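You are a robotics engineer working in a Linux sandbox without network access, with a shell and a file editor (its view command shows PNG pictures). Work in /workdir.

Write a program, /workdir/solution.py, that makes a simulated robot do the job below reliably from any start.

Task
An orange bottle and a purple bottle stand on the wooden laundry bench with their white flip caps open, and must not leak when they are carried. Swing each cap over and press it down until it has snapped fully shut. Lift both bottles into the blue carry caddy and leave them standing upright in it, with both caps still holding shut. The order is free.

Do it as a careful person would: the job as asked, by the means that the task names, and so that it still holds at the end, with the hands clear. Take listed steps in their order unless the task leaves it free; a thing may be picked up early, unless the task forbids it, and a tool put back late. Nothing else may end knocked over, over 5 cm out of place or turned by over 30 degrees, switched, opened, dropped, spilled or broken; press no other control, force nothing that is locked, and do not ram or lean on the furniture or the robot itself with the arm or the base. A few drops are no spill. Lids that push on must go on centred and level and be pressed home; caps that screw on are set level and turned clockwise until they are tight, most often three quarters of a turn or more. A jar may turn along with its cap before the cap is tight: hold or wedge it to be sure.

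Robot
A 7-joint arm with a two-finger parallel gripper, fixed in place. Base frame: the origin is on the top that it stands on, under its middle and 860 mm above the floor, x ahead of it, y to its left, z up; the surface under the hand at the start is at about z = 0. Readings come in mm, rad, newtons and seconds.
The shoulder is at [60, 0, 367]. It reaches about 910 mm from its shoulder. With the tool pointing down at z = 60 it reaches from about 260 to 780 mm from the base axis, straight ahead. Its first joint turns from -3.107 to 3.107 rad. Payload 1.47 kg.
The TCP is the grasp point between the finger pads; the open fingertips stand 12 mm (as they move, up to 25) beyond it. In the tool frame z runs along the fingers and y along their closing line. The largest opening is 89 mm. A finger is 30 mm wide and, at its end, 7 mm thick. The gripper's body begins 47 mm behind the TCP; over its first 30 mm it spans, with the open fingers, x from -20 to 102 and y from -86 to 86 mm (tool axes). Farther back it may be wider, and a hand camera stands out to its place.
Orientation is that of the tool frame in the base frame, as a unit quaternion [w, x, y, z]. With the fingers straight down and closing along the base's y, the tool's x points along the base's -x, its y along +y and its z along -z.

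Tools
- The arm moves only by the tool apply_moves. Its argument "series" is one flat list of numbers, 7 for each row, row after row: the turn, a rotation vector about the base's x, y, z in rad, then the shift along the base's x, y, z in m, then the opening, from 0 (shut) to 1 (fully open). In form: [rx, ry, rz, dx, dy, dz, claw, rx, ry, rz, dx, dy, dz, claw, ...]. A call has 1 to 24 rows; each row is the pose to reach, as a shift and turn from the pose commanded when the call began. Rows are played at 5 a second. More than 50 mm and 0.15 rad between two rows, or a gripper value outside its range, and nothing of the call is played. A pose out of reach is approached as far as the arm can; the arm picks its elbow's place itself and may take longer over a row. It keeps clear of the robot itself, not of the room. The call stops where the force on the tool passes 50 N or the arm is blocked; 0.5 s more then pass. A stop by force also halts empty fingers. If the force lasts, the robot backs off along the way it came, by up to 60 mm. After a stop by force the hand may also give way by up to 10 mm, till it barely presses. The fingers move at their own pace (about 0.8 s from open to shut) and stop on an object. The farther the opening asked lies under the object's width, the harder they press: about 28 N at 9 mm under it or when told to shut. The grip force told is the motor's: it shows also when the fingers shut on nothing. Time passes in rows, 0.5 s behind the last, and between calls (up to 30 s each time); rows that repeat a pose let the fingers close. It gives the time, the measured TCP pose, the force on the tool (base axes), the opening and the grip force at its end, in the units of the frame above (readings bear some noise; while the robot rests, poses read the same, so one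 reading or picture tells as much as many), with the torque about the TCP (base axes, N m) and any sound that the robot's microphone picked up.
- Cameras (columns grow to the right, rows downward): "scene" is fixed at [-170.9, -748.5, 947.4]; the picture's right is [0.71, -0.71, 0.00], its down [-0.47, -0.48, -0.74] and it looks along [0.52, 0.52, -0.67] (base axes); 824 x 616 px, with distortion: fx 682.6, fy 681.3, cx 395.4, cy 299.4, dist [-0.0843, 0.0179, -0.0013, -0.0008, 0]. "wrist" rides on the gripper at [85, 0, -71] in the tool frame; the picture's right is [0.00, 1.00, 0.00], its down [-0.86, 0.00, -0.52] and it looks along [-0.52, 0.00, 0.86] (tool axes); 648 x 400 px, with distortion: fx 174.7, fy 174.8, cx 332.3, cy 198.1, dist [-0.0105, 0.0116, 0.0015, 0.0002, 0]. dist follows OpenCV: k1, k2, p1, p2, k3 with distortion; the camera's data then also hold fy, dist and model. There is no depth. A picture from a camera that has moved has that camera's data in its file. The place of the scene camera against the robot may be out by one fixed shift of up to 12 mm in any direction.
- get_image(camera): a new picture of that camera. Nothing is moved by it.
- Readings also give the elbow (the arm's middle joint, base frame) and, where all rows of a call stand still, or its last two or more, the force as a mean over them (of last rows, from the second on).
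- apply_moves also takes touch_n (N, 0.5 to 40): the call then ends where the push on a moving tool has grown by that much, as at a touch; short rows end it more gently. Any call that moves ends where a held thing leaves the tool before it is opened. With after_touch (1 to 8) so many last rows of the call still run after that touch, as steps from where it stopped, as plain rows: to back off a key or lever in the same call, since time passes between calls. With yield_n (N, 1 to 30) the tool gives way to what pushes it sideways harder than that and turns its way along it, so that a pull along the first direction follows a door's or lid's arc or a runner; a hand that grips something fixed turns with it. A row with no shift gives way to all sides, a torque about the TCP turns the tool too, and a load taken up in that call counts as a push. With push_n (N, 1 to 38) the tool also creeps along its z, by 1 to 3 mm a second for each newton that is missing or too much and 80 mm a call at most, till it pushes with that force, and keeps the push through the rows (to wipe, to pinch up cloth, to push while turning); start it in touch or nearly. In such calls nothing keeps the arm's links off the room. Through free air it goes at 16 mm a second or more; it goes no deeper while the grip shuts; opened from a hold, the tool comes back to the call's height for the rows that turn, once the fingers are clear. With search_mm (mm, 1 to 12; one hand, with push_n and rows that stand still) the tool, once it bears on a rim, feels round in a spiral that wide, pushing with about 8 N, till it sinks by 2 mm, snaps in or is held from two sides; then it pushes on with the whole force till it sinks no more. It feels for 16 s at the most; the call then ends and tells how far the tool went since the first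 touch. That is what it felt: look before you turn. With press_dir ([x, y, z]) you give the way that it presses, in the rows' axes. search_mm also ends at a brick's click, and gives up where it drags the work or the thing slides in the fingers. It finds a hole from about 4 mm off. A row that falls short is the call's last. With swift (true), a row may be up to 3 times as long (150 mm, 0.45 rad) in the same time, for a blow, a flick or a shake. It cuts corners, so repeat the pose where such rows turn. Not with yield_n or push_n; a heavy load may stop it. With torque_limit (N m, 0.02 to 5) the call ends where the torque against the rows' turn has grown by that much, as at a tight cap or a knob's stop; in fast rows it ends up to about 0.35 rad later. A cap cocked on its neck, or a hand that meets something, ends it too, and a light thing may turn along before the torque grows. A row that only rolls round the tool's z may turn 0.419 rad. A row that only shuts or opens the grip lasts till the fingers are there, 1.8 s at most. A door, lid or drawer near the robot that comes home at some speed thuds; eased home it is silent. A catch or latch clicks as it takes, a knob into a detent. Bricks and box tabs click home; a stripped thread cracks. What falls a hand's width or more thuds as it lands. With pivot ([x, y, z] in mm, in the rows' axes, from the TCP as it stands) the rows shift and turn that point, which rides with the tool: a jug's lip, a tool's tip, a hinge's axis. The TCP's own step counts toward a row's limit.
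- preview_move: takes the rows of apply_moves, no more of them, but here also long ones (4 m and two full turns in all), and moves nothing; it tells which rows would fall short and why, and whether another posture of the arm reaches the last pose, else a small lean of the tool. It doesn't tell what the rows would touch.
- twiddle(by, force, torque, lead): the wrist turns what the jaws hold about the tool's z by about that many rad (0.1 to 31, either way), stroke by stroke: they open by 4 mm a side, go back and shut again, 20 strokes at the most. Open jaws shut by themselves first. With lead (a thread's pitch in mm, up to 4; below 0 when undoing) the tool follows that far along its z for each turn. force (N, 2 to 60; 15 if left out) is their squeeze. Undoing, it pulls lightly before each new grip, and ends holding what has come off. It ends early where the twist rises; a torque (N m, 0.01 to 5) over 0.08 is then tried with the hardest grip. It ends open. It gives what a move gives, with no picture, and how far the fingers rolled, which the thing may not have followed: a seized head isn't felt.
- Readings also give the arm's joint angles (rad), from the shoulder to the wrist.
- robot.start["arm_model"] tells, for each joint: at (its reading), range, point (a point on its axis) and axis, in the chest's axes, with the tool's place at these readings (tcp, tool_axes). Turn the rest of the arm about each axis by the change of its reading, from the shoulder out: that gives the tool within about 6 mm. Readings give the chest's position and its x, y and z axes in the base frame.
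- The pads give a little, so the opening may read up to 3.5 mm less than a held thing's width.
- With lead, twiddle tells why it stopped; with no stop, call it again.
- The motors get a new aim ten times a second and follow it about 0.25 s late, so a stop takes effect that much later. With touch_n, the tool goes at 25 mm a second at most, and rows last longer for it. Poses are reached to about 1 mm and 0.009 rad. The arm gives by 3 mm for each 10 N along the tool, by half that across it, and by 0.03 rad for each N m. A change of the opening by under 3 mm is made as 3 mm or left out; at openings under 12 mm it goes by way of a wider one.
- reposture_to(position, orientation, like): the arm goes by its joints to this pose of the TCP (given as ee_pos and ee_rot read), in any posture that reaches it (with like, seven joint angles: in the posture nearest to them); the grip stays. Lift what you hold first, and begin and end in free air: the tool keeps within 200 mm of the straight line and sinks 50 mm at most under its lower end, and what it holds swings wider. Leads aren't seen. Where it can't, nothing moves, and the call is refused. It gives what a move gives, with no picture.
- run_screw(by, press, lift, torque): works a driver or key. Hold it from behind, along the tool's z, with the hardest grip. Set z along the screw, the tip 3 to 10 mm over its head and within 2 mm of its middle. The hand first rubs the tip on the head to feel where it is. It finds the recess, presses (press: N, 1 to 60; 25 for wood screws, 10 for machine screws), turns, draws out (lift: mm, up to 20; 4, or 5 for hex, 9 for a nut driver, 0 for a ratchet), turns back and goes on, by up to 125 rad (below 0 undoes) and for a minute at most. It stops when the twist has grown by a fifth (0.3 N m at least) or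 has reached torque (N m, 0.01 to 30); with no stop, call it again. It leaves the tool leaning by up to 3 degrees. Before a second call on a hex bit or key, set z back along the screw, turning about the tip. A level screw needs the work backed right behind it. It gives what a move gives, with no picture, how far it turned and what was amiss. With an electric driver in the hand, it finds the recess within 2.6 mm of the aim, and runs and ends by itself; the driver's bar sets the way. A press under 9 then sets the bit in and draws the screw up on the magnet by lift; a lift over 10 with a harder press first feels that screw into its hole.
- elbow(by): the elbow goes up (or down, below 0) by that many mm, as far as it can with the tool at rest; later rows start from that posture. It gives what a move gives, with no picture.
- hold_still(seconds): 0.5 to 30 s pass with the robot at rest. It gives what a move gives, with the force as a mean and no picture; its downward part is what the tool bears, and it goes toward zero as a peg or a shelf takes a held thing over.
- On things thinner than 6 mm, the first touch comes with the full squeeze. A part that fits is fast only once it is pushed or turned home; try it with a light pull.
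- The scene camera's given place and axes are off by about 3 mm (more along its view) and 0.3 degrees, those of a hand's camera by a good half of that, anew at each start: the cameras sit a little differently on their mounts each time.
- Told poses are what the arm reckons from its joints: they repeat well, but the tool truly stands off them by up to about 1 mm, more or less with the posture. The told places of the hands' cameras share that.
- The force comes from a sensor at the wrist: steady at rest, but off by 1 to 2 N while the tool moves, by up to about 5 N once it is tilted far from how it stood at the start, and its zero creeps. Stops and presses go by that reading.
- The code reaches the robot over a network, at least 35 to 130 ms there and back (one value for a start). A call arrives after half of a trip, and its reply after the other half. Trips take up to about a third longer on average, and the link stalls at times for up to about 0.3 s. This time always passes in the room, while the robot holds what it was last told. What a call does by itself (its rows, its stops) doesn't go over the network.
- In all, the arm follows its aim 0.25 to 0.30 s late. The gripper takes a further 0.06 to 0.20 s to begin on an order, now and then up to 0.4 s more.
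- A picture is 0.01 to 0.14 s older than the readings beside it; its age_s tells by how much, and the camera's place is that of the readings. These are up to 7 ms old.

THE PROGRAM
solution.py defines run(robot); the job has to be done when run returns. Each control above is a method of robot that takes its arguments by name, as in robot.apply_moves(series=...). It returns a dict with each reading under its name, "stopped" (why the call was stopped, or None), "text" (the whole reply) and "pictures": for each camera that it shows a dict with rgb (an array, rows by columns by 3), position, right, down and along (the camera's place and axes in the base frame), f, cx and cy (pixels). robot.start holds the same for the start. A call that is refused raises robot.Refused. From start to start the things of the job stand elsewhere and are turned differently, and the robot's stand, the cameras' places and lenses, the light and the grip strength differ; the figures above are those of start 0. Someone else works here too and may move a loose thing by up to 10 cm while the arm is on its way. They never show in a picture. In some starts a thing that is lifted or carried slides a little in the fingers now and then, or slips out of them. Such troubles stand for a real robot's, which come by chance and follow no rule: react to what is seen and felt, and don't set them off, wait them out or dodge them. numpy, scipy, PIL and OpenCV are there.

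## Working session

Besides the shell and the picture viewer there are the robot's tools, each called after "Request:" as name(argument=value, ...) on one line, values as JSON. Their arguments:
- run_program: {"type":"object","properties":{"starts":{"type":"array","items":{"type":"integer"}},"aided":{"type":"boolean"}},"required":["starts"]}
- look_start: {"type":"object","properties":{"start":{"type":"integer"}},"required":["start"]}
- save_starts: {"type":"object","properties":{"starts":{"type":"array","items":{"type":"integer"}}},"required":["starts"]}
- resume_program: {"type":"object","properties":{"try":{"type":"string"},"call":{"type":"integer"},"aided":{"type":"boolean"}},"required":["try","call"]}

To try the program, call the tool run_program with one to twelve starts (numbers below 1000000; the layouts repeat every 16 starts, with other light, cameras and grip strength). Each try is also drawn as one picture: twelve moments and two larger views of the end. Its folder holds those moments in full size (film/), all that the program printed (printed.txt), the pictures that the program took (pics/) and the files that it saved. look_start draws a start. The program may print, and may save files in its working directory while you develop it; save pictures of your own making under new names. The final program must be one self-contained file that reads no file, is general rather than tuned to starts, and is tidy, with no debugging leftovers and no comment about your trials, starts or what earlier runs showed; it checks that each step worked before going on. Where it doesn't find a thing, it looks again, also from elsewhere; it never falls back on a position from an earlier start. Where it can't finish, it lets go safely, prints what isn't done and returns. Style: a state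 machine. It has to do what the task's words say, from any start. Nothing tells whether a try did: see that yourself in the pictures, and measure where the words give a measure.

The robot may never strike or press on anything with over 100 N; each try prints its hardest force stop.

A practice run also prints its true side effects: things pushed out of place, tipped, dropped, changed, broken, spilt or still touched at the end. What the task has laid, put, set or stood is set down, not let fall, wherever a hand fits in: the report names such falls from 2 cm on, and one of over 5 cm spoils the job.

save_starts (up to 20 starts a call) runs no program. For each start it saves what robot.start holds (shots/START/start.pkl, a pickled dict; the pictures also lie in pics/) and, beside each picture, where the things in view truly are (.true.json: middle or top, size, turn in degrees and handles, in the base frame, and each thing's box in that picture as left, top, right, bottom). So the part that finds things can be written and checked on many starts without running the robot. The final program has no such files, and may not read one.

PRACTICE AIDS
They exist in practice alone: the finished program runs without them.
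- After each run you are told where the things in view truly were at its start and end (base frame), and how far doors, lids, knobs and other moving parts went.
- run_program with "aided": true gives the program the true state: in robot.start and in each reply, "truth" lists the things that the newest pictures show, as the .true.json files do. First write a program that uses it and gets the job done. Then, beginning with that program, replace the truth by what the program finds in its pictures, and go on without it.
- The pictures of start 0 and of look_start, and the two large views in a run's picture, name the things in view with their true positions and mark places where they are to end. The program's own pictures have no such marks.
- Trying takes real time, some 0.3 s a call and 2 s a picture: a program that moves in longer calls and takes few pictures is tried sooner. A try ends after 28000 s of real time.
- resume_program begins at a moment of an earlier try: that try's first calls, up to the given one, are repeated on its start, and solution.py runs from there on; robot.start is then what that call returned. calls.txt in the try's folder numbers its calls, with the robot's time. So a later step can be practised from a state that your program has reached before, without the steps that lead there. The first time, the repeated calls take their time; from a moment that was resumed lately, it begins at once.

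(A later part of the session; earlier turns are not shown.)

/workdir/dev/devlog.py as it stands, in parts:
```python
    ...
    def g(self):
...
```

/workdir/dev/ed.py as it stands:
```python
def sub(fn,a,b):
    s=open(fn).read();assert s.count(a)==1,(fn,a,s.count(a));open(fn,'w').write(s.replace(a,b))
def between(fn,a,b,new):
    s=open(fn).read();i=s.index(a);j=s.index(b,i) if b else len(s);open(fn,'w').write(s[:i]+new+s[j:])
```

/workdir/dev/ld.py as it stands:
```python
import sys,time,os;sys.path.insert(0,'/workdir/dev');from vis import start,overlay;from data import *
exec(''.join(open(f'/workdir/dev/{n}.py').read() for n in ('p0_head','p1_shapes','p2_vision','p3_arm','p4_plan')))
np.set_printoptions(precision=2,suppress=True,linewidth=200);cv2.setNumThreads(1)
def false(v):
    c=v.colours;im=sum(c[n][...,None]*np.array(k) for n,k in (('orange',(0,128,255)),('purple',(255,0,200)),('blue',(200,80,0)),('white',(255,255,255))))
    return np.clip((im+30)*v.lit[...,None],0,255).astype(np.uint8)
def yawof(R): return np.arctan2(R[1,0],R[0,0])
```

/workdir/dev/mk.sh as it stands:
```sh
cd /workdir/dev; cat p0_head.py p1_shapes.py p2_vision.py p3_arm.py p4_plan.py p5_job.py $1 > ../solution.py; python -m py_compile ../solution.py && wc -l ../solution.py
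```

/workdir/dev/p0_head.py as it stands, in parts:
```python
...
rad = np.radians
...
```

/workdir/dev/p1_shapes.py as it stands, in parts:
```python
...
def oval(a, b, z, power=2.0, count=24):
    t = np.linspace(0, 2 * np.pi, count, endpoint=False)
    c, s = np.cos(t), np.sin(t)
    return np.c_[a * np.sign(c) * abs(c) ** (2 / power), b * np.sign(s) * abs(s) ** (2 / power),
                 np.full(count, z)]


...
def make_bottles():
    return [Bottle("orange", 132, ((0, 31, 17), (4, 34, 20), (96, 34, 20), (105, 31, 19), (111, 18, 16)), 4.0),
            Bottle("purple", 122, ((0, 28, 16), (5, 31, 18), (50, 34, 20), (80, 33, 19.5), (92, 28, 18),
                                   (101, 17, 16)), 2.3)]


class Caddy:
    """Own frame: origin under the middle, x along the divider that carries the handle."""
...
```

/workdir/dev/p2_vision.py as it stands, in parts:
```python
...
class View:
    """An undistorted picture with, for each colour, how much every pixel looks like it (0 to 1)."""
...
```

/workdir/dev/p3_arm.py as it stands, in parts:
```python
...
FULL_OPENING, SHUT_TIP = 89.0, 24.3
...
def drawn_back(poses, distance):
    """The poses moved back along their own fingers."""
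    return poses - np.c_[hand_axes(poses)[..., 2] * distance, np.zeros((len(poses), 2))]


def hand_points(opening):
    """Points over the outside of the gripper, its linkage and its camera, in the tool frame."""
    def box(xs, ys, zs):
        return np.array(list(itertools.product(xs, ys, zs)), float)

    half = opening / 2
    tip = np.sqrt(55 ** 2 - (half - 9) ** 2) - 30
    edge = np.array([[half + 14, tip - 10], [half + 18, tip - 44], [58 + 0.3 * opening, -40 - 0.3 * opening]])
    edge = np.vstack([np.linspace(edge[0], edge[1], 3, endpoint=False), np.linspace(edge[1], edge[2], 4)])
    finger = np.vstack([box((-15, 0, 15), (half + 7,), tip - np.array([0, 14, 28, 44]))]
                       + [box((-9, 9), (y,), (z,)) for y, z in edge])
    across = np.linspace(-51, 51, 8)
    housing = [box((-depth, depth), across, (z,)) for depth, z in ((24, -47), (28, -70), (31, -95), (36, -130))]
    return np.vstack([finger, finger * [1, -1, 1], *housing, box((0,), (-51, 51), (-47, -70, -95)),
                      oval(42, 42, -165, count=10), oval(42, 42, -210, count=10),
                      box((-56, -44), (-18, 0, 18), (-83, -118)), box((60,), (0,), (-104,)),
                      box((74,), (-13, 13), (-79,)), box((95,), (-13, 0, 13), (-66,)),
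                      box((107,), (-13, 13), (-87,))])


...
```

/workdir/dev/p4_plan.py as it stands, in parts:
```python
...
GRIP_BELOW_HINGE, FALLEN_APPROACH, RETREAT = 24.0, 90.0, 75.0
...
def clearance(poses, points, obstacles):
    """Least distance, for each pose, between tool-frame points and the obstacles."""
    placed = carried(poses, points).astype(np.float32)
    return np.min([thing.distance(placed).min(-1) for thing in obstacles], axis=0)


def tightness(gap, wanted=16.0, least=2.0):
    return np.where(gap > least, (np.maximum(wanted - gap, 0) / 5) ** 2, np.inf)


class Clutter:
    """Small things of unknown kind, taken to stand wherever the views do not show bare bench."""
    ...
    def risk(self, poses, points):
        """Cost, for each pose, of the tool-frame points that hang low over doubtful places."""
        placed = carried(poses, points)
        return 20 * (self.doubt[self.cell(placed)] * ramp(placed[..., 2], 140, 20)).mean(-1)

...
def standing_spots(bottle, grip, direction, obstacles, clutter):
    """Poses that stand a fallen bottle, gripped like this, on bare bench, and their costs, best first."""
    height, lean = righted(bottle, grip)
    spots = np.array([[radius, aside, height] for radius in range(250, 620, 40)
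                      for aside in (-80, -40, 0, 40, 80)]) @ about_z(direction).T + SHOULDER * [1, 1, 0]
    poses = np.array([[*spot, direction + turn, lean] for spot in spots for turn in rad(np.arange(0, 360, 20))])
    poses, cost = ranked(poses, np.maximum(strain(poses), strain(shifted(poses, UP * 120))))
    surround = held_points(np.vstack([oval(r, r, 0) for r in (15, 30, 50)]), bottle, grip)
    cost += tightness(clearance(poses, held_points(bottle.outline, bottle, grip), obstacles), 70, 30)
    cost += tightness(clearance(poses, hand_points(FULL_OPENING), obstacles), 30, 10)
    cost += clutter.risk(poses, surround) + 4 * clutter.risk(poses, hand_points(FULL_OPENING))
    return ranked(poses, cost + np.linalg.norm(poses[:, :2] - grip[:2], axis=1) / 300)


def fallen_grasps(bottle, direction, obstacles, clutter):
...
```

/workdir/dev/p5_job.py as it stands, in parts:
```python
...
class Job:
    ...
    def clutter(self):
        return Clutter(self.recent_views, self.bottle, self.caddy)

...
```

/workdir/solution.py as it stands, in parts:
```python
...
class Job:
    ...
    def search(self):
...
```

View /workdir/runs/035_start1002/film.png

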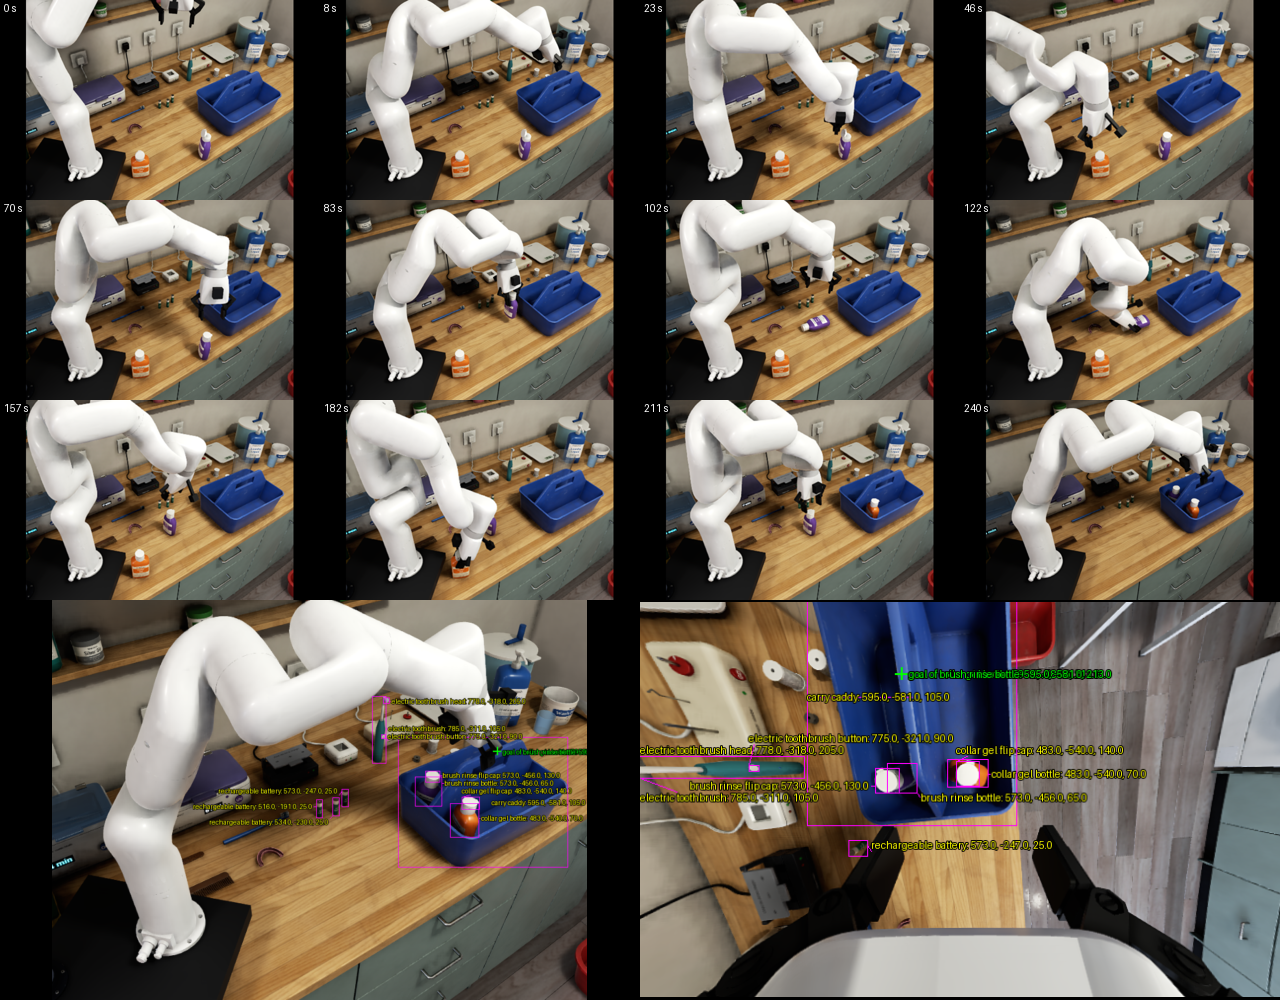

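```bash
cd /workdir/dev; python - <<'E'
from ed import *
sub('p4_plan.py',"""    cost += tightness(clearance(poses, hand_points(FULL_OPENING), obstacles), 30, 10)
    cost += clutter.risk(poses, surround)""","""    retreat = np.array([drawn_back(poses, back) for back in np.linspace(0, RETREAT, 3)])
    cost += tightness(clearance(retreat, hand_points(FULL_OPENING), obstacles).min(0), 30, 10)
    cost += clutter.risk(poses, surround)""")
sub('p3_arm.py',"""                      oval(42, 42, -165, count=10), oval(42, 42, -210, count=10),
""","""                      *(oval(radius, radius, z, count=10) for radius, z in ((42, -165), (42, -210), (52, -255))),
""")
E
cat > /tmp/q.py <<'E'
exec(open('/workdir/dev/ld.py').read())
import pickle
for d,i,col,dr in(('035_start1002',20,'purple',-47),('035_start1004',25,'orange',0)):
    L=pickle.load(open(f'/workdir/runs/{d}/log.pkl','rb'));l=L[i]
    cad=Caddy();cad.pos,cad.rot=l['caddy'];bs=make_bottles()
    for b in bs: b.pos,b.rot,b.flap,b.snapped=l['est'][b.colour]
    b=next(x for x in bs if x.colour==col);obs=[Stand,cad]+[x for x in bs if x is not b]
    views=[View(x['pic'],x['cam']=='wrist') for x in L[i-9:i]];cl=Clutter(views,b,cad)
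    t=time.process_time();g,c=fallen_grasps(b,rad(dr),obs,cl);print(time.process_time()-t,np.degrees(g[:,4]),c)
    s,c=standing_spots(b,g[0],rad(dr),obs,cl);print(s[0,:3],np.degrees(s[0,3:]),c[:3],clearance(drawn_back(s[:1],75),hand_points(89),[cad]))
    old={'purple':[371.6,-270.5,75,rad(-46),rad(-52)],'orange':[466,6,86,rad(-20),rad(-53)]}[col]
    print('old retreat gap',[clearance(drawn_back(np.array([old]),k),hand_points(89),[cad]).round() for k in(0,25,50,75)])
E
OPENBLAS_NUM_THREADS=1 python /tmp/q.py
```

```text
0.42485333000000014 [38. 28. 18.] [-1.88 -1.24 -0.57]
[ 368.87 -272.58   76.  ] [ -7. -52.] [0.11 0.17 0.21] [44.19]
old retreat gap [array([26.]), array([23.]), array([3.]), array([5.])]
0.38497112999999983 [ 38.  28.  18. -38. -28. -18.] [-1.82 -1.29 -0.63  2.68  3.2   3.75]
[470.   0.  86.] [300. -52.] [0.17 0.17 0.18] [55.68]
old retreat gap [array([36.]), array([19.]), array([1.]), array([-1.])]
```

```bash
cd /workdir; sh dev/mk.sh; python - <<'E'
import ast,re,collections
s=open('solution.py').read();t=ast.parse(s)
words=collections.Counter(re.findall(r'[A-Za-z_]\w*',s))
states={n.lower() for n in re.findall(r'(\w+) = auto\(\)',s)}
defs=[]
for n in ast.walk(t):
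    if isinstance(n,(ast.FunctionDef,ast.ClassDef)): defs.append(n.name)
    elif isinstance(n,ast.Name) and isinstance(n.ctx,ast.Store): defs.append(n.id)
    elif isinstance(n,ast.Attribute) and isinstance(n.ctx,ast.Store): defs.append(n.attr)
    elif isinstance(n,ast.alias): defs.append(n.asname or n.name)
print('used once:',sorted({d for d in defs if words[d]==1 and d not in states}))
for f in ast.walk(t):
    if isinstance(f,ast.FunctionDef):
        st={n.id for n in ast.walk(f) if isinstance(n,ast.Name) and isinstance(n.ctx,ast.Store)}|{a.arg for a in f.args.args}
        ld={n.id for n in ast.walk(f) if isinstance(n,ast.Name) and isinstance(n.ctx,ast.Load)}
        if st-ld-{'_','self'}: print(f.name,st-ld-{'_','self'})
print('long',[i for i,l in enumerate(s.splitlines(),1) if len(l)>120])
print([l for l in s.splitlines() if re.search(r'truth|open\(|pickle|print\(|trial\b.*#|debug',l)])
E
cp solution.py dev/old/clean_v1.py; tail -c 200 solution.py
```

```text
1546 ../solution.py
used once: ['__post_init__']
long []
['    def flap_stands_open(self):', '            if bottle.snapped and in_doubt and BottleFit(bottle, [view]).flap_stands_open():', '            print("Not done: the caddy was not found.")', '                print(f"Not done: the {bottle.colour} bottle {\' and \'.join(self.lacks(bottle))}.")', '                print(f"Not done as asked: the {bottle.colour} bottle fell into the caddy instead of being set down.")']
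shifted(self.arm.pose, UP * (20 - self.arm.pos[2])), 8, touch_n=4)
            self.let_go(FULL_OPENING)
        self.arm.rise_to(300)
        return State.DONE


def run(robot):
    Job(robot).run()
```

Request:
run_program(starts=[100,101,102,103,104,105,106,107,108,109,110,111])

```text
start 100: the program ran to its end; ended at 130 s after 88 calls; force stops 0; side effects: none; picture: runs/036_start100/film.png
truly, at the start (base frame, mm): collar gel flip cap middle [307.0, 84.0, 149.0], turned to 70.0 degrees (shut 0.0, open 150.0); brush rinse flip cap middle [384.0, -32.0, 139.0], turned to 70.0 degrees (shut 0.0, open 150.0); collar gel bottle middle [308.0, 69.0, 66.0], turned 2.0 degrees; carry caddy middle [806.0, -11.0, 105.0], turned -95.0 degrees; brush rinse bottle middle [394.0, -21.0, 61.0], turned 139.0 degrees; silver dip jar middle [220.0, 590.0, 418.0], turned 12.0 degrees; guard tabs jar middle [490.0, 590.0, 418.0], turned 10.0 degrees; ultraviolet steriliser lid middle [350.0, 439.0, 88.0], turned to -0.0 degrees (shut 0.0, open 100.0); lens fluid bottle middle [50.0, 590.0, 446.0], turned 3.0 degrees; ultrasonic cleaner lid middle [40.0, 438.0, 126.0], turned to -0.0 degrees (shut 0.0, open 100.0); ultraviolet steriliser start button middle [440.0, 357.0, 40.0], slid to -0.0 (shut 0.0, open 3.0); ultrasonic cleaner start button middle [100.0, 362.0, 55.0], slid to -0.0 (shut 0.0, open 3.0); ultraviolet steriliser plug middle [350.0, 617.0, 170.0], turned 0.0 degrees
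truly, at the end (base frame, mm): collar gel flip cap middle [741.0, -112.0, 140.0], turned to -0.0 degrees (shut 0.0, open 150.0); brush rinse flip cap middle [752.0, 106.0, 130.0], turned to -0.0 degrees (shut 0.0, open 150.0); collar gel bottle middle [741.0, -112.0, 70.0], turned -38.0 degrees; carry caddy middle [806.0, -11.0, 105.0], turned -95.0 degrees; brush rinse bottle middle [752.0, 106.0, 65.0], turned -156.0 degrees; electric toothbrush head middle [875.0, 326.0, 205.0], turned to -0.0 degrees (shut 0.0, open 360.0); rechargeable battery middle [680.0, 230.0, 25.0], turned 0.0 degrees; rechargeable battery middle [640.0, 215.0, 25.0], turned 0.0 degrees; rechargeable battery middle [600.0, 230.0, 25.0], turned 0.0 degrees; electric toothbrush button middle [875.0, 321.0, 90.0], slid to -0.0 (shut 0.0, open 3.0); electric toothbrush middle [875.0, 335.0, 105.0], turned 0.0 degrees; battery charger contact lid middle [620.0, 405.0, 70.0], turned to -0.0 degrees (shut 0.0, open 160.0); bobbin middle [980.0, 200.0, 6.0], turned 0.0 degrees; toothbrush charger middle [790.0, 400.0, 21.0], turned 0.0 degrees; battery charger middle [620.0, 402.0, 36.0], turned 0.0 degrees; mouth guard middle [420.0, 180.0, 5.0], turned 0.0 degrees
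truly, parts that move: collar gel flip cap turns from 0 (shut) to 150 (open) degrees: 70 at the start, 0 to 70 on the way, -0 at the end; brush rinse flip cap turns from 0 (shut) to 150 (open) degrees: 70 at the start, -0 to 70 on the way, -0 at the end; ultraviolet steriliser lid turns from 0 (shut) to 100 (open) degrees: -0 at the start, -0 to -0 on the way, -0 at the end; ultrasonic cleaner lid turns from 0 (shut) to 100 (open) degrees: -0 at the start, -0 to -0 on the way, -0 at the end; ultraviolet steriliser start button slides from 0 (shut) to 3 (open) mm: -0 at the start, -0 to -0 on the way, -0 at the end; ultrasonic cleaner start button slides from 0 (shut) to 3 (open) mm: -0 at the start, -0 to -0 on the way, -0 at the end; electric toothbrush head turns from 0 (shut) to 360 (open) degrees: -0 at the start, -0 to -0 on the way, -0 at the end; electric toothbrush button slides from 0 (shut) to 3 (open) mm: -0 at the start, -0 to -0 on the way, -0 at the end

start 101: the program ran to its end; ended at 221 s after 175 calls; force stops 0; side effects: none; picture: runs/036_start101/film.png
truly, at the start (base frame, mm): collar gel flip cap middle [259.0, 92.0, 149.0], turned to 70.0 degrees (shut 0.0, open 150.0); brush rinse flip cap middle [760.0, 247.0, 139.0], turned to 70.0 degrees (shut 0.0, open 150.0); collar gel bottle middle [273.0, 99.0, 66.0], turned 116.0 degrees; carry caddy middle [884.0, 32.0, 105.0], turned 0.0 degrees; brush rinse bottle middle [747.0, 239.0, 61.0], turned -58.0 degrees
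truly, at the end (base frame, mm): collar gel flip cap middle [776.0, -27.0, 140.0], turned to -0.0 degrees (shut 0.0, open 150.0); brush rinse flip cap middle [790.0, 100.0, 130.0], turned to -0.0 degrees (shut 0.0, open 150.0); collar gel bottle middle [776.0, -27.0, 70.0], turned -132.0 degrees; carry caddy middle [884.0, 32.0, 105.0], turned 0.0 degrees; brush rinse bottle middle [790.0, 100.0, 65.0], turned -61.0 degrees; electric toothbrush head middle [875.0, 326.0, 205.0], turned to -0.0 degrees (shut 0.0, open 360.0); rechargeable battery middle [680.0, 230.0, 25.0], turned 0.0 degrees; rechargeable battery middle [640.0, 215.0, 25.0], turned 0.0 degrees; electric toothbrush button middle [875.0, 321.0, 90.0], slid to -0.0 (shut 0.0, open 3.0); rechargeable battery middle [600.0, 230.0, 25.0], turned 0.0 degrees; electric toothbrush middle [875.0, 335.0, 105.0], turned 0.0 degrees; bobbin middle [980.0, 200.0, 6.0], turned 0.0 degrees; battery charger contact lid middle [620.0, 405.0, 70.0], turned to -0.0 degrees (shut 0.0, open 160.0); bobbin middle [970.0, 270.0, 6.0], turned 0.0 degrees; toothbrush charger middle [790.0, 400.0, 21.0], turned 0.0 degrees; thread reel middle [1050.0, 200.0, 22.0], turned 0.0 degrees
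truly, parts that move: collar gel flip cap turns from 0 (shut) to 150 (open) degrees: 70 at the start, 0 to 70 on the way, -0 at the end; brush rinse flip cap turns from 0 (shut) to 150 (open) degrees: 70 at the start, -0 to 70 on the way, -0 at the end; electric toothbrush head turns from 0 (shut) to 360 (open) degrees: -0 at the start, -0 to -0 on the way, -0 at the end; electric toothbrush button slides from 0 (shut) to 3 (open) mm: -0 at the start, -0 to -0 on the way, -0 at the end; battery charger contact lid turns from 0 (shut) to 160 (open) degrees: -0 at the start, -0 to -0 on the way, -0 at the end; ultraviolet steriliser start button slides from 0 (shut) to 3 (open) mm: -0 at the start, -0 to -0 on the way, -0 at the end; ultraviolet steriliser lid turns from 0 (shut) to 100 (open) degrees: -0 at the start, -0 to -0 on the way, -0 at the end; ultrasonic cleaner lid turns from 0 (shut) to 100 (open) degrees: -0 at the start, -0 to -0 on the way, -0 at the end

start 102: the program ran to its end; ended at 122 s after 82 calls; force stops 0; side effects: none; picture: runs/036_start102/film.png
truly, at the start (base frame, mm): collar gel flip cap middle [367.0, 179.0, 149.0], turned to 70.0 degrees (shut 0.0, open 150.0); brush rinse flip cap middle [302.0, -4.0, 139.0], turned to 70.0 degrees (shut 0.0, open 150.0); collar gel bottle middle [382.0, 178.0, 66.0], turned 85.0 degrees; carry caddy middle [760.0, 5.0, 105.0], turned 0.0 degrees; brush rinse bottle middle [296.0, -18.0, 61.0], turned -23.0 degrees; guard tabs jar middle [340.0, 590.0, 418.0], turned 10.0 degrees; battery charger contact lid middle [470.0, 405.0, 70.0], turned to -0.0 degrees (shut 0.0, open 160.0); silver dip jar middle [70.0, 590.0, 418.0], turned 12.0 degrees; silk wash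 bottle middle [680.0, 590.0, 466.0], turned -2.0 degrees; ultraviolet steriliser start button middle [290.0, 357.0, 40.0], slid to -0.0 (shut 0.0, open 3.0); silk wash flip cap middle [680.0, 590.0, 546.0], turned to -0.0 degrees (shut 0.0, open 150.0); electric toothbrush head middle [725.0, 326.0, 205.0], turned to -0.0 degrees (shut 0.0, open 360.0); ultraviolet steriliser lid middle [200.0, 439.0, 88.0], turned to -0.0 degrees (shut 0.0, open 100.0)
truly, at the end (base frame, mm): collar gel flip cap middle [652.0, 64.0, 140.0], turned to -0.0 degrees (shut 0.0, open 150.0); brush rinse flip cap middle [652.0, -47.0, 130.0], turned to -0.0 degrees (shut 0.0, open 150.0); collar gel bottle middle [652.0, 64.0, 70.0], turned 59.0 degrees; carry caddy middle [760.0, 5.0, 105.0], turned 0.0 degrees; brush rinse bottle middle [652.0, -47.0, 65.0], turned -56.0 degrees; electric toothbrush head middle [725.0, 326.0, 205.0], turned to -0.0 degrees (shut 0.0, open 360.0); electric toothbrush button middle [725.0, 321.0, 90.0], slid to -0.0 (shut 0.0, open 3.0); rechargeable battery middle [530.0, 230.0, 25.0], turned 0.0 degrees; rechargeable battery middle [490.0, 215.0, 25.0], turned 0.0 degrees; electric toothbrush middle [725.0, 335.0, 105.0], turned 0.0 degrees; bobbin middle [830.0, 200.0, 6.0], turned 0.0 degrees; rechargeable battery middle [450.0, 230.0, 25.0], turned 0.0 degrees; thread reel middle [900.0, 200.0, 22.0], turned 0.0 degrees; bobbin middle [820.0, 270.0, 6.0], turned 0.0 degrees; thread reel middle [890.0, 280.0, 22.0], turned 0.0 degrees; toothbrush charger middle [640.0, 400.0, 21.0], turned 0.0 degrees
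truly, parts that move: collar gel flip cap turns from 0 (shut) to 150 (open) degrees: 70 at the start, 0 to 70 on the way, -0 at the end; brush rinse flip cap turns from 0 (shut) to 150 (open) degrees: 70 at the start, -0 to 70 on the way, -0 at the end; battery charger contact lid turns from 0 (shut) to 160 (open) degrees: -0 at the start, -0 to -0 on the way, -0 at the end; ultraviolet steriliser start button slides from 0 (shut) to 3 (open) mm: -0 at the start, -0 to -0 on the way, -0 at the end; silk wash flip cap turns from 0 (shut) to 150 (open) degrees: -0 at the start, -0 to -0 on the way, -0 at the end; electric toothbrush head turns from 0 (shut) to 360 (open) degrees: -0 at the start, -0 to -0 on the way, -0 at the end; ultraviolet steriliser lid turns from 0 (shut) to 100 (open) degrees: -0 at the start, -0 to -0 on the way, -0 at the end; electric toothbrush button slides from 0 (shut) to 3 (open) mm: -0 at the start, -0 to -0 on the way, -0 at the end

start 103: the program ran to its end; ended at 293 s after 210 calls; force stops 0; side effects: none; picture: runs/036_start103/film.png
truly, at the start (base frame, mm): collar gel flip cap middle [229.0, 92.0, 149.0], turned to 70.0 degrees (shut 0.0, open 150.0); brush rinse flip cap middle [502.0, 9.0, 139.0], turned to 70.0 degrees (shut 0.0, open 150.0); collar gel bottle middle [233.0, 77.0, 66.0], turned 16.0 degrees; carry caddy middle [891.0, -40.0, 105.0], turned 3.0 degrees; brush rinse bottle middle [489.0, 1.0, 61.0], turned -60.0 degrees
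truly, at the end (base frame, mm): collar gel flip cap middle [789.0, -105.0, 140.0], turned to -0.0 degrees (shut 0.0, open 150.0); brush rinse flip cap middle [794.0, 25.0, 130.0], turned to -0.0 degrees (shut 0.0, open 150.0); collar gel bottle middle [789.0, -105.0, 70.0], turned -134.0 degrees; carry caddy middle [891.0, -40.0, 105.0], turned 3.0 degrees; brush rinse bottle middle [794.0, 25.0, 65.0], turned -54.0 degrees; electric toothbrush head middle [825.0, 326.0, 205.0], turned to -0.0 degrees (shut 0.0, open 360.0); electric toothbrush button middle [825.0, 321.0, 90.0], slid to -0.0 (shut 0.0, open 3.0); rechargeable battery middle [630.0, 230.0, 25.0], turned 0.0 degrees; rechargeable battery middle [590.0, 215.0, 25.0], turned 0.0 degrees; bobbin middle [930.0, 200.0, 6.0], turned 0.0 degrees; electric toothbrush middle [825.0, 335.0, 105.0], turned 0.0 degrees; rechargeable battery middle [550.0, 230.0, 25.0], turned 0.0 degrees; thread reel middle [1000.0, 200.0, 22.0], turned 0.0 degrees; bobbin middle [920.0, 270.0, 6.0], turned 0.0 degrees; thread reel middle [990.0, 280.0, 22.0], turned 0.0 degrees
truly, parts that move: collar gel flip cap turns from 0 (shut) to 150 (open) degrees: 70 at the start, -0 to 70 on the way, -0 at the end; brush rinse flip cap turns from 0 (shut) to 150 (open) degrees: 70 at the start, 0 to 70 on the way, -0 at the end; electric toothbrush head turns from 0 (shut) to 360 (open) degrees: -0 at the start, -0 to -0 on the way, -0 at the end; electric toothbrush button slides from 0 (shut) to 3 (open) mm: -0 at the start, -0 to -0 on the way, -0 at the end; ultraviolet steriliser start button slides from 0 (shut) to 3 (open) mm: -0 at the start, -0 to -0 on the way, -0 at the end; battery charger contact lid turns from 0 (shut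) to 160 (open) degrees: -0 at the start, -0 to -0 on the way, -0 at the end; laundry bench middle top drawer slides from 0 (shut) to 390 (open) mm: 0 at the start, 0 to 0 on the way, 0 at the end; ultrasonic cleaner start button slides from 0 (shut) to 3 (open) mm: -0 at the start, -0 to -0 on the way, -0 at the end

start 104: the program ran to its end; ended at 119 s after 82 calls; force stops 0; side effects: none; picture: runs/036_start104/film.png
truly, at the start (base frame, mm): collar gel flip cap middle [366.0, 55.0, 149.0], turned to 70.0 degrees (shut 0.0, open 150.0); brush rinse flip cap middle [315.0, -68.0, 139.0], turned to 70.0 degrees (shut 0.0, open 150.0); collar gel bottle middle [367.0, 70.0, 66.0], turned 177.0 degrees; carry caddy middle [760.0, 5.0, 105.0], turned 0.0 degrees; brush rinse bottle middle [321.0, -82.0, 61.0], turned 24.0 degrees
truly, at the end (base frame, mm): collar gel flip cap middle [653.0, 67.0, 140.0], turned to -0.0 degrees (shut 0.0, open 150.0); brush rinse flip cap middle [653.0, -51.0, 130.0], turned to -0.0 degrees (shut 0.0, open 150.0); collar gel bottle middle [653.0, 67.0, 70.0], turned -123.0 degrees; carry caddy middle [760.0, 5.0, 105.0], turned 0.0 degrees; brush rinse bottle middle [653.0, -51.0, 65.0], turned -60.0 degrees; electric toothbrush head middle [725.0, 326.0, 205.0], turned to -0.0 degrees (shut 0.0, open 360.0); electric toothbrush button middle [725.0, 321.0, 90.0], slid to -0.0 (shut 0.0, open 3.0); rechargeable battery middle [530.0, 230.0, 25.0], turned 0.0 degrees; rechargeable battery middle [490.0, 215.0, 25.0], turned 0.0 degrees; electric toothbrush middle [725.0, 335.0, 105.0], turned 0.0 degrees; bobbin middle [830.0, 200.0, 6.0], turned 0.0 degrees; rechargeable battery middle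 [450.0, 230.0, 25.0], turned 0.0 degrees; bobbin middle [820.0, 270.0, 6.0], turned 0.0 degrees; thread reel middle [900.0, 200.0, 22.0], turned 0.0 degrees; thread reel middle [890.0, 280.0, 22.0], turned 0.0 degrees; toothbrush charger middle [640.0, 400.0, 21.0], turned 0.0 degrees
truly, parts that move: collar gel flip cap turns from 0 (shut) to 150 (open) degrees: 70 at the start, -0 to 70 on the way, -0 at the end; brush rinse flip cap turns from 0 (shut) to 150 (open) degrees: 70 at the start, 0 to 70 on the way, -0 at the end; electric toothbrush head turns from 0 (shut) to 360 (open) degrees: -0 at the start, -0 to -0 on the way, -0 at the end; electric toothbrush button slides from 0 (shut) to 3 (open) mm: -0 at the start, -0 to -0 on the way, -0 at the end; ultraviolet steriliser start button slides from 0 (shut) to 3 (open) mm: -0 at the start, -0 to -0 on the way, -0 at the end; battery charger contact lid turns from 0 (shut) to 160 (open) degrees: -0 at the start, -0 to -0 on the way, -0 at the end; ultraviolet steriliser lid turns from 0 (shut) to 100 (open) degrees: -0 at the start, -0 to -0 on the way, -0 at the end; laundry bench middle top drawer slides from 0 (shut) to 390 (open) mm: 0 at the start, 0 to 0 on the way, 0 at the end

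start 105: the program ran to its end; ended at 178 s after 123 calls; force stops 0; side effects: none; picture: runs/036_start105/film.png
truly, at the start (base frame, mm): collar gel flip cap middle [127.0, -217.0, 149.0], turned to 70.0 degrees (shut 0.0, open 150.0); brush rinse flip cap middle [185.0, -307.0, 139.0], turned to 70.0 degrees (shut 0.0, open 150.0); collar gel bottle middle [127.0, -202.0, 66.0], turned -180.0 degrees; carry caddy middle [512.0, -502.0, 105.0], turned 128.0 degrees; brush rinse bottle middle [195.0, -319.0, 61.0], turned 40.0 degrees
truly, at the end (base frame, mm): collar gel flip cap middle [400.0, -451.0, 140.0], turned to -0.0 degrees (shut 0.0, open 150.0); brush rinse flip cap middle [499.0, -372.0, 130.0], turned to 0.0 degrees (shut 0.0, open 150.0); collar gel bottle middle [400.0, -451.0, 70.0], turned 70.0 degrees; carry caddy middle [513.0, -503.0, 105.0], turned 128.0 degrees; brush rinse bottle middle [499.0, -372.0, 65.0], turned 124.0 degrees; electric toothbrush head middle [778.0, -318.0, 205.0], turned to -0.0 degrees (shut 0.0, open 360.0); rechargeable battery middle [573.0, -247.0, 25.0], turned -45.0 degrees; rechargeable battery middle [534.0, -230.0, 25.0], turned -45.0 degrees; rechargeable battery middle [516.0, -191.0, 25.0], turned -45.0 degrees; electric toothbrush button middle [775.0, -321.0, 90.0], slid to -0.0 (shut 0.0, open 3.0); electric toothbrush middle [785.0, -311.0, 105.0], turned -45.0 degrees; battery charger contact lid middle [654.0, -81.0, 70.0], turned to -0.0 degrees (shut 0.0, open 160.0); bobbin middle [764.0, -481.0, 6.0], turned -45.0 degrees; toothbrush charger middle [771.0, -205.0, 21.0], turned -45.0 degrees; mouth guard middle [353.0, -99.0, 5.0], turned -45.0 degrees;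 bobbin middle [806.0, -424.0, 6.0], turned -45.0 degrees
truly, parts that move: collar gel flip cap turns from 0 (shut) to 150 (open) degrees: 70 at the start, 0 to 70 on the way, -0 at the end; brush rinse flip cap turns from 0 (shut) to 150 (open) degrees: 70 at the start, 0 to 70 on the way, 0 at the end; ultraviolet steriliser start button slides from 0 (shut) to 3 (open) mm: -0 at the start, -0 to -0 on the way, -0 at the end; electric toothbrush head turns from 0 (shut) to 360 (open) degrees: -0 at the start, -0 to -0 on the way, -0 at the end; electric toothbrush button slides from 0 (shut) to 3 (open) mm: -0 at the start, -0 to -0 on the way, -0 at the end; laundry bench left top drawer slides from 0 (shut) to 390 (open) mm: 0 at the start, 0 to 0 on the way, 0 at the end; laundry bench middle top drawer slides from 0 (shut) to 390 (open) mm: 0 at the start, 0 to 0 on the way, 0 at the end; battery charger contact lid turns from 0 (shut) to 160 (open) degrees: -0 at the start, -0 to -0 on the way, -0 at the end

start 106: the program ran to its end; ended at 132 s after 86 calls; force stops 0; side effects: none; picture: runs/036_start106/film.png
truly, at the start (base frame, mm): collar gel flip cap middle [105.0, -198.0, 149.0], turned to 70.0 degrees (shut 0.0, open 150.0); brush rinse flip cap middle [265.0, -415.0, 139.0], turned to 70.0 degrees (shut 0.0, open 150.0); collar gel bottle middle [119.0, -192.0, 66.0], turned 111.0 degrees; carry caddy middle [576.0, -569.0, 105.0], turned -45.0 degrees; brush rinse bottle middle [269.0, -429.0, 61.0], turned 18.0 degrees
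truly, at the end (base frame, mm): collar gel flip cap middle [463.0, -534.0, 140.0], turned to -0.0 degrees (shut 0.0, open 150.0); brush rinse flip cap middle [544.0, -453.0, 130.0], turned to -0.0 degrees (shut 0.0, open 150.0); collar gel bottle middle [463.0, -534.0, 70.0], turned 27.0 degrees; carry caddy middle [576.0, -569.0, 105.0], turned -45.0 degrees; brush rinse bottle middle [544.0, -453.0, 65.0], turned 39.0 degrees; electric toothbrush head middle [778.0, -318.0, 205.0], turned to -0.0 degrees (shut 0.0, open 360.0); rechargeable battery middle [573.0, -247.0, 25.0], turned -45.0 degrees; rechargeable battery middle [534.0, -230.0, 25.0], turned -45.0 degrees; electric toothbrush button middle [775.0, -321.0, 90.0], slid to -0.0 (shut 0.0, open 3.0); rechargeable battery middle [516.0, -191.0, 25.0], turned -45.0 degrees; electric toothbrush middle [785.0, -311.0, 105.0], turned -45.0 degrees; bobbin middle [764.0, -481.0, 6.0], turned -45.0 degrees; bobbin middle [806.0, -424.0, 6.0], turned -45.0 degrees; thread reel middle [813.0, -530.0, 22.0], turned -45.0 degrees; battery charger contact lid middle [654.0, -81.0, 70.0], turned to -0.0 degrees (shut 0.0, open 160.0); toothbrush charger middle [771.0, -205.0, 21.0], turned -45.0 degrees
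truly, parts that move: collar gel flip cap turns from 0 (shut) to 150 (open) degrees: 70 at the start, 0 to 70 on the way, -0 at the end; brush rinse flip cap turns from 0 (shut) to 150 (open) degrees: 70 at the start, 0 to 70 on the way, -0 at the end; ultraviolet steriliser start button slides from 0 (shut) to 3 (open) mm: -0 at the start, -0 to -0 on the way, -0 at the end; electric toothbrush head turns from 0 (shut) to 360 (open) degrees: -0 at the start, -0 to -0 on the way, -0 at the end; electric toothbrush button slides from 0 (shut) to 3 (open) mm: -0 at the start, -0 to -0 on the way, -0 at the end; laundry bench middle top drawer slides from 0 (shut) to 390 (open) mm: 0 at the start, 0 to 0 on the way, 0 at the end; laundry bench left top drawer slides from 0 (shut) to 390 (open) mm: 0 at the start, 0 to 0 on the way, 0 at the end; battery charger contact lid turns from 0 (shut) to 160 (open) degrees: -0 at the start, -0 to -0 on the way, -0 at the end

start 107: the program ran to its end; ended at 129 s after 86 calls; force stops 0; side effects: none; picture: runs/036_start107/film.png
truly, at the start (base frame, mm): collar gel flip cap middle [534.0, 107.0, 149.0], turned to 70.0 degrees (shut 0.0, open 150.0); brush rinse flip cap middle [602.0, -44.0, 139.0], turned to 70.0 degrees (shut 0.0, open 150.0); collar gel bottle middle [548.0, 102.0, 66.0], turned 72.0 degrees; carry caddy middle [860.0, 5.0, 105.0], turned 0.0 degrees; brush rinse bottle middle [611.0, -32.0, 61.0], turned 145.0 degrees
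truly, at the end (base frame, mm): collar gel flip cap middle [749.0, 63.0, 140.0], turned to -0.0 degrees (shut 0.0, open 150.0); brush rinse flip cap middle [750.0, -59.0, 130.0], turned to -0.0 degrees (shut 0.0, open 150.0); collar gel bottle middle [749.0, 63.0, 70.0], turned 105.0 degrees; carry caddy middle [860.0, 5.0, 105.0], turned 0.0 degrees; brush rinse bottle middle [750.0, -59.0, 65.0], turned 64.0 degrees; rechargeable battery middle [590.0, 215.0, 25.0], turned 0.0 degrees; rechargeable battery middle [630.0, 230.0, 25.0], turned 0.0 degrees; electric toothbrush head middle [825.0, 326.0, 205.0], turned to -0.0 degrees (shut 0.0, open 360.0); rechargeable battery middle [550.0, 230.0, 25.0], turned 0.0 degrees; electric toothbrush button middle [825.0, 321.0, 90.0], slid to -0.0 (shut 0.0, open 3.0)
truly, parts that move: collar gel flip cap turns from 0 (shut) to 150 (open) degrees: 70 at the start, 0 to 70 on the way, -0 at the end; brush rinse flip cap turns from 0 (shut) to 150 (open) degrees: 70 at the start, -0 to 70 on the way, -0 at the end; electric toothbrush head turns from 0 (shut) to 360 (open) degrees: -0 at the start, -0 to -0 on the way, -0 at the end; electric toothbrush button slides from 0 (shut) to 3 (open) mm: -0 at the start, -0 to -0 on the way, -0 at the end; laundry bench middle top drawer slides from 0 (shut) to 390 (open) mm: 0 at the start, 0 to 0 on the way, 0 at the end; battery charger contact lid turns from 0 (shut) to 160 (open) degrees: -0 at the start, -0 to -0 on the way, -0 at the end; ultraviolet steriliser start button slides from 0 (shut) to 3 (open) mm: -0 at the start, -0 to -0 on the way, -0 at the end; ultraviolet steriliser lid turns from 0 (shut) to 100 (open) degrees: -0 at the start, -0 to -0 on the way,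 -0 at the end

start 108: the program ran to its end; ended at 248 s after 176 calls; force stops 0; side effects: none; picture: runs/036_start108/film.png
truly, at the start (base frame, mm): collar gel flip cap middle [366.0, 96.0, 149.0], turned to 70.0 degrees (shut 0.0, open 150.0); brush rinse flip cap middle [542.0, 48.0, 139.0], turned to 70.0 degrees (shut 0.0, open 150.0); collar gel bottle middle [378.0, 87.0, 66.0], turned 54.0 degrees; carry caddy middle [810.0, 5.0, 105.0], turned 0.0 degrees; brush rinse bottle middle [553.0, 38.0, 61.0], turned 49.0 degrees
truly, at the end (base frame, mm): collar gel flip cap middle [702.0, 58.0, 140.0], turned to -0.0 degrees (shut 0.0, open 150.0); brush rinse flip cap middle [704.0, -50.0, 130.0], turned to -0.0 degrees (shut 0.0, open 150.0); collar gel bottle middle [702.0, 58.0, 70.0], turned 84.0 degrees; carry caddy middle [810.0, 5.0, 105.0], turned 0.0 degrees; brush rinse bottle middle [704.0, -50.0, 65.0], turned 104.0 degrees; electric toothbrush head middle [775.0, 326.0, 205.0], turned to -0.0 degrees (shut 0.0, open 360.0); rechargeable battery middle [580.0, 230.0, 25.0], turned 0.0 degrees; rechargeable battery middle [540.0, 215.0, 25.0], turned 0.0 degrees; electric toothbrush button middle [775.0, 321.0, 90.0], slid to -0.0 (shut 0.0, open 3.0); rechargeable battery middle [500.0, 230.0, 25.0], turned 0.0 degrees; electric toothbrush middle [775.0, 335.0, 105.0], turned 0.0 degrees; bobbin middle [880.0, 200.0, 6.0], turned 0.0 degrees; bobbin middle [870.0, 270.0, 6.0], turned 0.0 degrees; thread reel middle [950.0, 200.0, 22.0], turned 0.0 degrees; battery charger contact lid middle [520.0, 405.0, 70.0], turned to -0.0 degrees (shut 0.0, open 160.0); toothbrush charger middle [690.0, 400.0, 21.0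], turned 0.0 degrees
truly, parts that move: collar gel flip cap turns from 0 (shut) to 150 (open) degrees: 70 at the start, 0 to 70 on the way, -0 at the end; brush rinse flip cap turns from 0 (shut) to 150 (open) degrees: 70 at the start, 0 to 70 on the way, -0 at the end; electric toothbrush head turns from 0 (shut) to 360 (open) degrees: -0 at the start, -0 to -0 on the way, -0 at the end; electric toothbrush button slides from 0 (shut) to 3 (open) mm: -0 at the start, -0 to -0 on the way, -0 at the end; battery charger contact lid turns from 0 (shut) to 160 (open) degrees: -0 at the start, -0 to -0 on the way, -0 at the end; ultraviolet steriliser start button slides from 0 (shut) to 3 (open) mm: -0 at the start, -0 to -0 on the way, -0 at the end; laundry bench middle top drawer slides from 0 (shut) to 390 (open) mm: 0 at the start, 0 to 0 on the way, 0 at the end; ultraviolet steriliser lid turns from 0 (shut) to 100 (open) degrees: -0 at the start, -0 to -0 on the way, -0 at the end
Not done as asked: the orange bottle fell into the caddy instead of being set down.

start 109: the program ran to its end; ended at 164 s after 101 calls; force stops 0; side effects: none; picture: runs/036_start109/film.png
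truly, at the start (base frame, mm): collar gel flip cap middle [420.0, -59.0, 149.0], turned to 70.0 degrees (shut 0.0, open 150.0); brush rinse flip cap middle [326.0, 9.0, 139.0], turned to 70.0 degrees (shut 0.0, open 150.0); collar gel bottle middle [422.0, -44.0, 66.0], turned 172.0 degrees; carry caddy middle [901.0, -47.0, 105.0], turned -175.0 degrees; brush rinse bottle middle [317.0, 21.0, 61.0], turned -143.0 degrees
truly, at the end (base frame, mm): collar gel flip cap middle [786.0, 9.0, 140.0], turned to -0.0 degrees (shut 0.0, open 150.0); brush rinse flip cap middle [794.0, -117.0, 130.0], turned to -0.0 degrees (shut 0.0, open 150.0); collar gel bottle middle [786.0, 9.0, 70.0], turned -58.0 degrees; carry caddy middle [901.0, -47.0, 105.0], turned -175.0 degrees; brush rinse bottle middle [794.0, -117.0, 65.0], turned 53.0 degrees; electric toothbrush head middle [825.0, 326.0, 205.0], turned to -0.0 degrees (shut 0.0, open 360.0); rechargeable battery middle [630.0, 230.0, 25.0], turned 0.0 degrees; rechargeable battery middle [590.0, 215.0, 25.0], turned 0.0 degrees; electric toothbrush button middle [825.0, 321.0, 90.0], slid to -0.0 (shut 0.0, open 3.0); bobbin middle [930.0, 200.0, 6.0], turned 0.0 degrees; rechargeable battery middle [550.0, 230.0, 25.0], turned 0.0 degrees; electric toothbrush middle [825.0, 335.0, 105.0], turned 0.0 degrees; thread reel middle [1000.0, 200.0, 22.0], turned 0.0 degrees; bobbin middle [920.0, 270.0, 6.0], turned 0.0 degrees
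truly, parts that move: collar gel flip cap turns from 0 (shut) to 150 (open) degrees: 70 at the start, 0 to 70 on the way, -0 at the end; brush rinse flip cap turns from 0 (shut) to 150 (open) degrees: 70 at the start, 0 to 70 on the way, -0 at the end; electric toothbrush head turns from 0 (shut) to 360 (open) degrees: -0 at the start, -0 to -0 on the way, -0 at the end; electric toothbrush button slides from 0 (shut) to 3 (open) mm: -0 at the start, -0 to -0 on the way, -0 at the end; ultraviolet steriliser start button slides from 0 (shut) to 3 (open) mm: -0 at the start, -0 to -0 on the way, -0 at the end; ultraviolet steriliser lid turns from 0 (shut) to 100 (open) degrees: -0 at the start, -0 to -0 on the way, -0 at the end; laundry bench left top drawer slides from 0 (shut) to 390 (open) mm: 0 at the start, 0 to 0 on the way, 0 at the end; laundry bench middle top drawer slides from 0 (shut) to 390 (open) mm: 0 at the start, 0 to 0 on the way, 0 at the end

start 110: the program ran to its end; ended at 161 s after 103 calls; force stops 0; side effects: none; picture: runs/036_start110/film.png
truly, at the start (base frame, mm): collar gel flip cap middle [564.0, 81.0, 149.0], turned to 70.0 degrees (shut 0.0, open 150.0); brush rinse flip cap middle [472.0, -63.0, 139.0], turned to 70.0 degrees (shut 0.0, open 150.0); collar gel bottle middle [573.0, 69.0, 66.0], turned 36.0 degrees; carry caddy middle [860.0, 5.0, 105.0], turned 0.0 degrees; brush rinse bottle middle [464.0, -76.0, 61.0], turned -34.0 degrees
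truly, at the end (base frame, mm): collar gel flip cap middle [753.0, 59.0, 140.0], turned to -0.0 degrees (shut 0.0, open 150.0); brush rinse flip cap middle [766.0, -53.0, 130.0], turned to -0.0 degrees (shut 0.0, open 150.0); collar gel bottle middle [753.0, 59.0, 70.0], turned 122.0 degrees; carry caddy middle [860.0, 5.0, 105.0], turned 0.0 degrees; brush rinse bottle middle [766.0, -53.0, 65.0], turned -120.0 degrees; electric toothbrush head middle [825.0, 326.0, 205.0], turned to -0.0 degrees (shut 0.0, open 360.0); rechargeable battery middle [630.0, 230.0, 25.0], turned 0.0 degrees; electric toothbrush button middle [825.0, 321.0, 90.0], slid to -0.0 (shut 0.0, open 3.0); electric toothbrush middle [825.0, 335.0, 105.0], turned 0.0 degrees; bobbin middle [930.0, 200.0, 6.0], turned 0.0 degrees; bobbin middle [920.0, 270.0, 6.0], turned 0.0 degrees; thread reel middle [1000.0, 200.0, 22.0], turned 0.0 degrees; battery charger contact lid middle [570.0, 405.0, 70.0], turned to -0.0 degrees (shut 0.0, open 160.0); toothbrush charger middle [740.0, 400.0, 21.0], turned 0.0 degrees
truly, parts that move: collar gel flip cap turns from 0 (shut) to 150 (open) degrees: 70 at the start, -0 to 70 on the way, -0 at the end; brush rinse flip cap turns from 0 (shut) to 150 (open) degrees: 70 at the start, 0 to 70 on the way, -0 at the end; electric toothbrush head turns from 0 (shut) to 360 (open) degrees: -0 at the start, -0 to -0 on the way, -0 at the end; electric toothbrush button slides from 0 (shut) to 3 (open) mm: -0 at the start, -0 to -0 on the way, -0 at the end; laundry bench middle top drawer slides from 0 (shut) to 390 (open) mm: 0 at the start, 0 to 0 on the way, 0 at the end; battery charger contact lid turns from 0 (shut) to 160 (open) degrees: -0 at the start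, -0 to -0 on the way, -0 at the end; ultraviolet steriliser start button slides from 0 (shut) to 3 (open) mm: -0 at the start, -0 to -0 on the way, -0 at the end

start 111: the program ran to its end; ended at 216 s after 151 calls; force stops 0; side effects: none; picture: runs/036_start111/film.png
truly, at the start (base frame, mm): collar gel flip cap middle [230.0, -117.0, 149.0], turned to 70.0 degrees (shut 0.0, open 150.0); brush rinse flip cap middle [504.0, -102.0, 139.0], turned to 70.0 degrees (shut 0.0, open 150.0); collar gel bottle middle [235.0, -103.0, 66.0], turned 161.0 degrees; carry caddy middle [807.0, 13.0, 105.0], turned 9.0 degrees; brush rinse bottle middle [518.0, -109.0, 61.0], turned 64.0 degrees
truly, at the end (base frame, mm): collar gel flip cap middle [694.0, 59.0, 140.0], turned to -0.0 degrees (shut 0.0, open 150.0); brush rinse flip cap middle [713.0, -72.0, 130.0], turned to 0.1 degrees (shut 0.0, open 150.0); collar gel bottle middle [694.0, 59.0, 70.0], turned -114.0 degrees; carry caddy middle [807.0, 13.0, 105.0], turned 9.0 degrees; brush rinse bottle middle [713.0, -72.0, 65.0], turned -149.0 degrees; rechargeable battery middle [590.0, 215.0, 25.0], turned 0.0 degrees; rechargeable battery middle [630.0, 230.0, 25.0], turned 0.0 degrees; electric toothbrush head middle [825.0, 326.0, 205.0], turned to -0.0 degrees (shut 0.0, open 360.0); rechargeable battery middle [550.0, 230.0, 25.0], turned 0.0 degrees; electric toothbrush button middle [825.0, 321.0, 90.0], slid to -0.0 (shut 0.0, open 3.0); electric toothbrush middle [825.0, 335.0, 105.0], turned 0.0 degrees; battery charger contact lid middle [570.0, 405.0, 70.0], turned to -0.0 degrees (shut 0.0, open 160.0); mouth guard middle [370.0, 180.0, 5.0], turned 0.0 degrees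; bobbin middle [930.0, 200.0, 6.0], turned 0.0 degrees; toothbrush middle [392.0, 270.0, 9.0], turned -90.0 degrees
truly, parts that move: collar gel flip cap turns from 0 (shut) to 150 (open) degrees: 70 at the start, 0 to 70 on the way, -0 at the end; brush rinse flip cap turns from 0 (shut) to 150 (open) degrees: 70 at the start, 0 to 70 on the way, 0.1 at the end; electric toothbrush head turns from 0 (shut) to 360 (open) degrees: -0 at the start, -0 to -0 on the way, -0 at the end; electric toothbrush button slides from 0 (shut) to 3 (open) mm: -0 at the start, -0 to -0 on the way, -0 at the end; laundry bench middle top drawer slides from 0 (shut) to 390 (open) mm: 0 at the start, 0 to 0 on the way, 0 at the end; laundry bench left top drawer slides from 0 (shut) to 390 (open) mm: 0 at the start, 0 to 0 on the way, 0 at the end; battery charger contact lid turns from 0 (shut) to 160 (open) degrees: -0 at the start, -0 to -0 on the way, -0 at the end; ultraviolet steriliser start button slides from 0 (shut) to 3 (open) mm: -0 at the start, -0 to -0 on the way, -0 at the end
```

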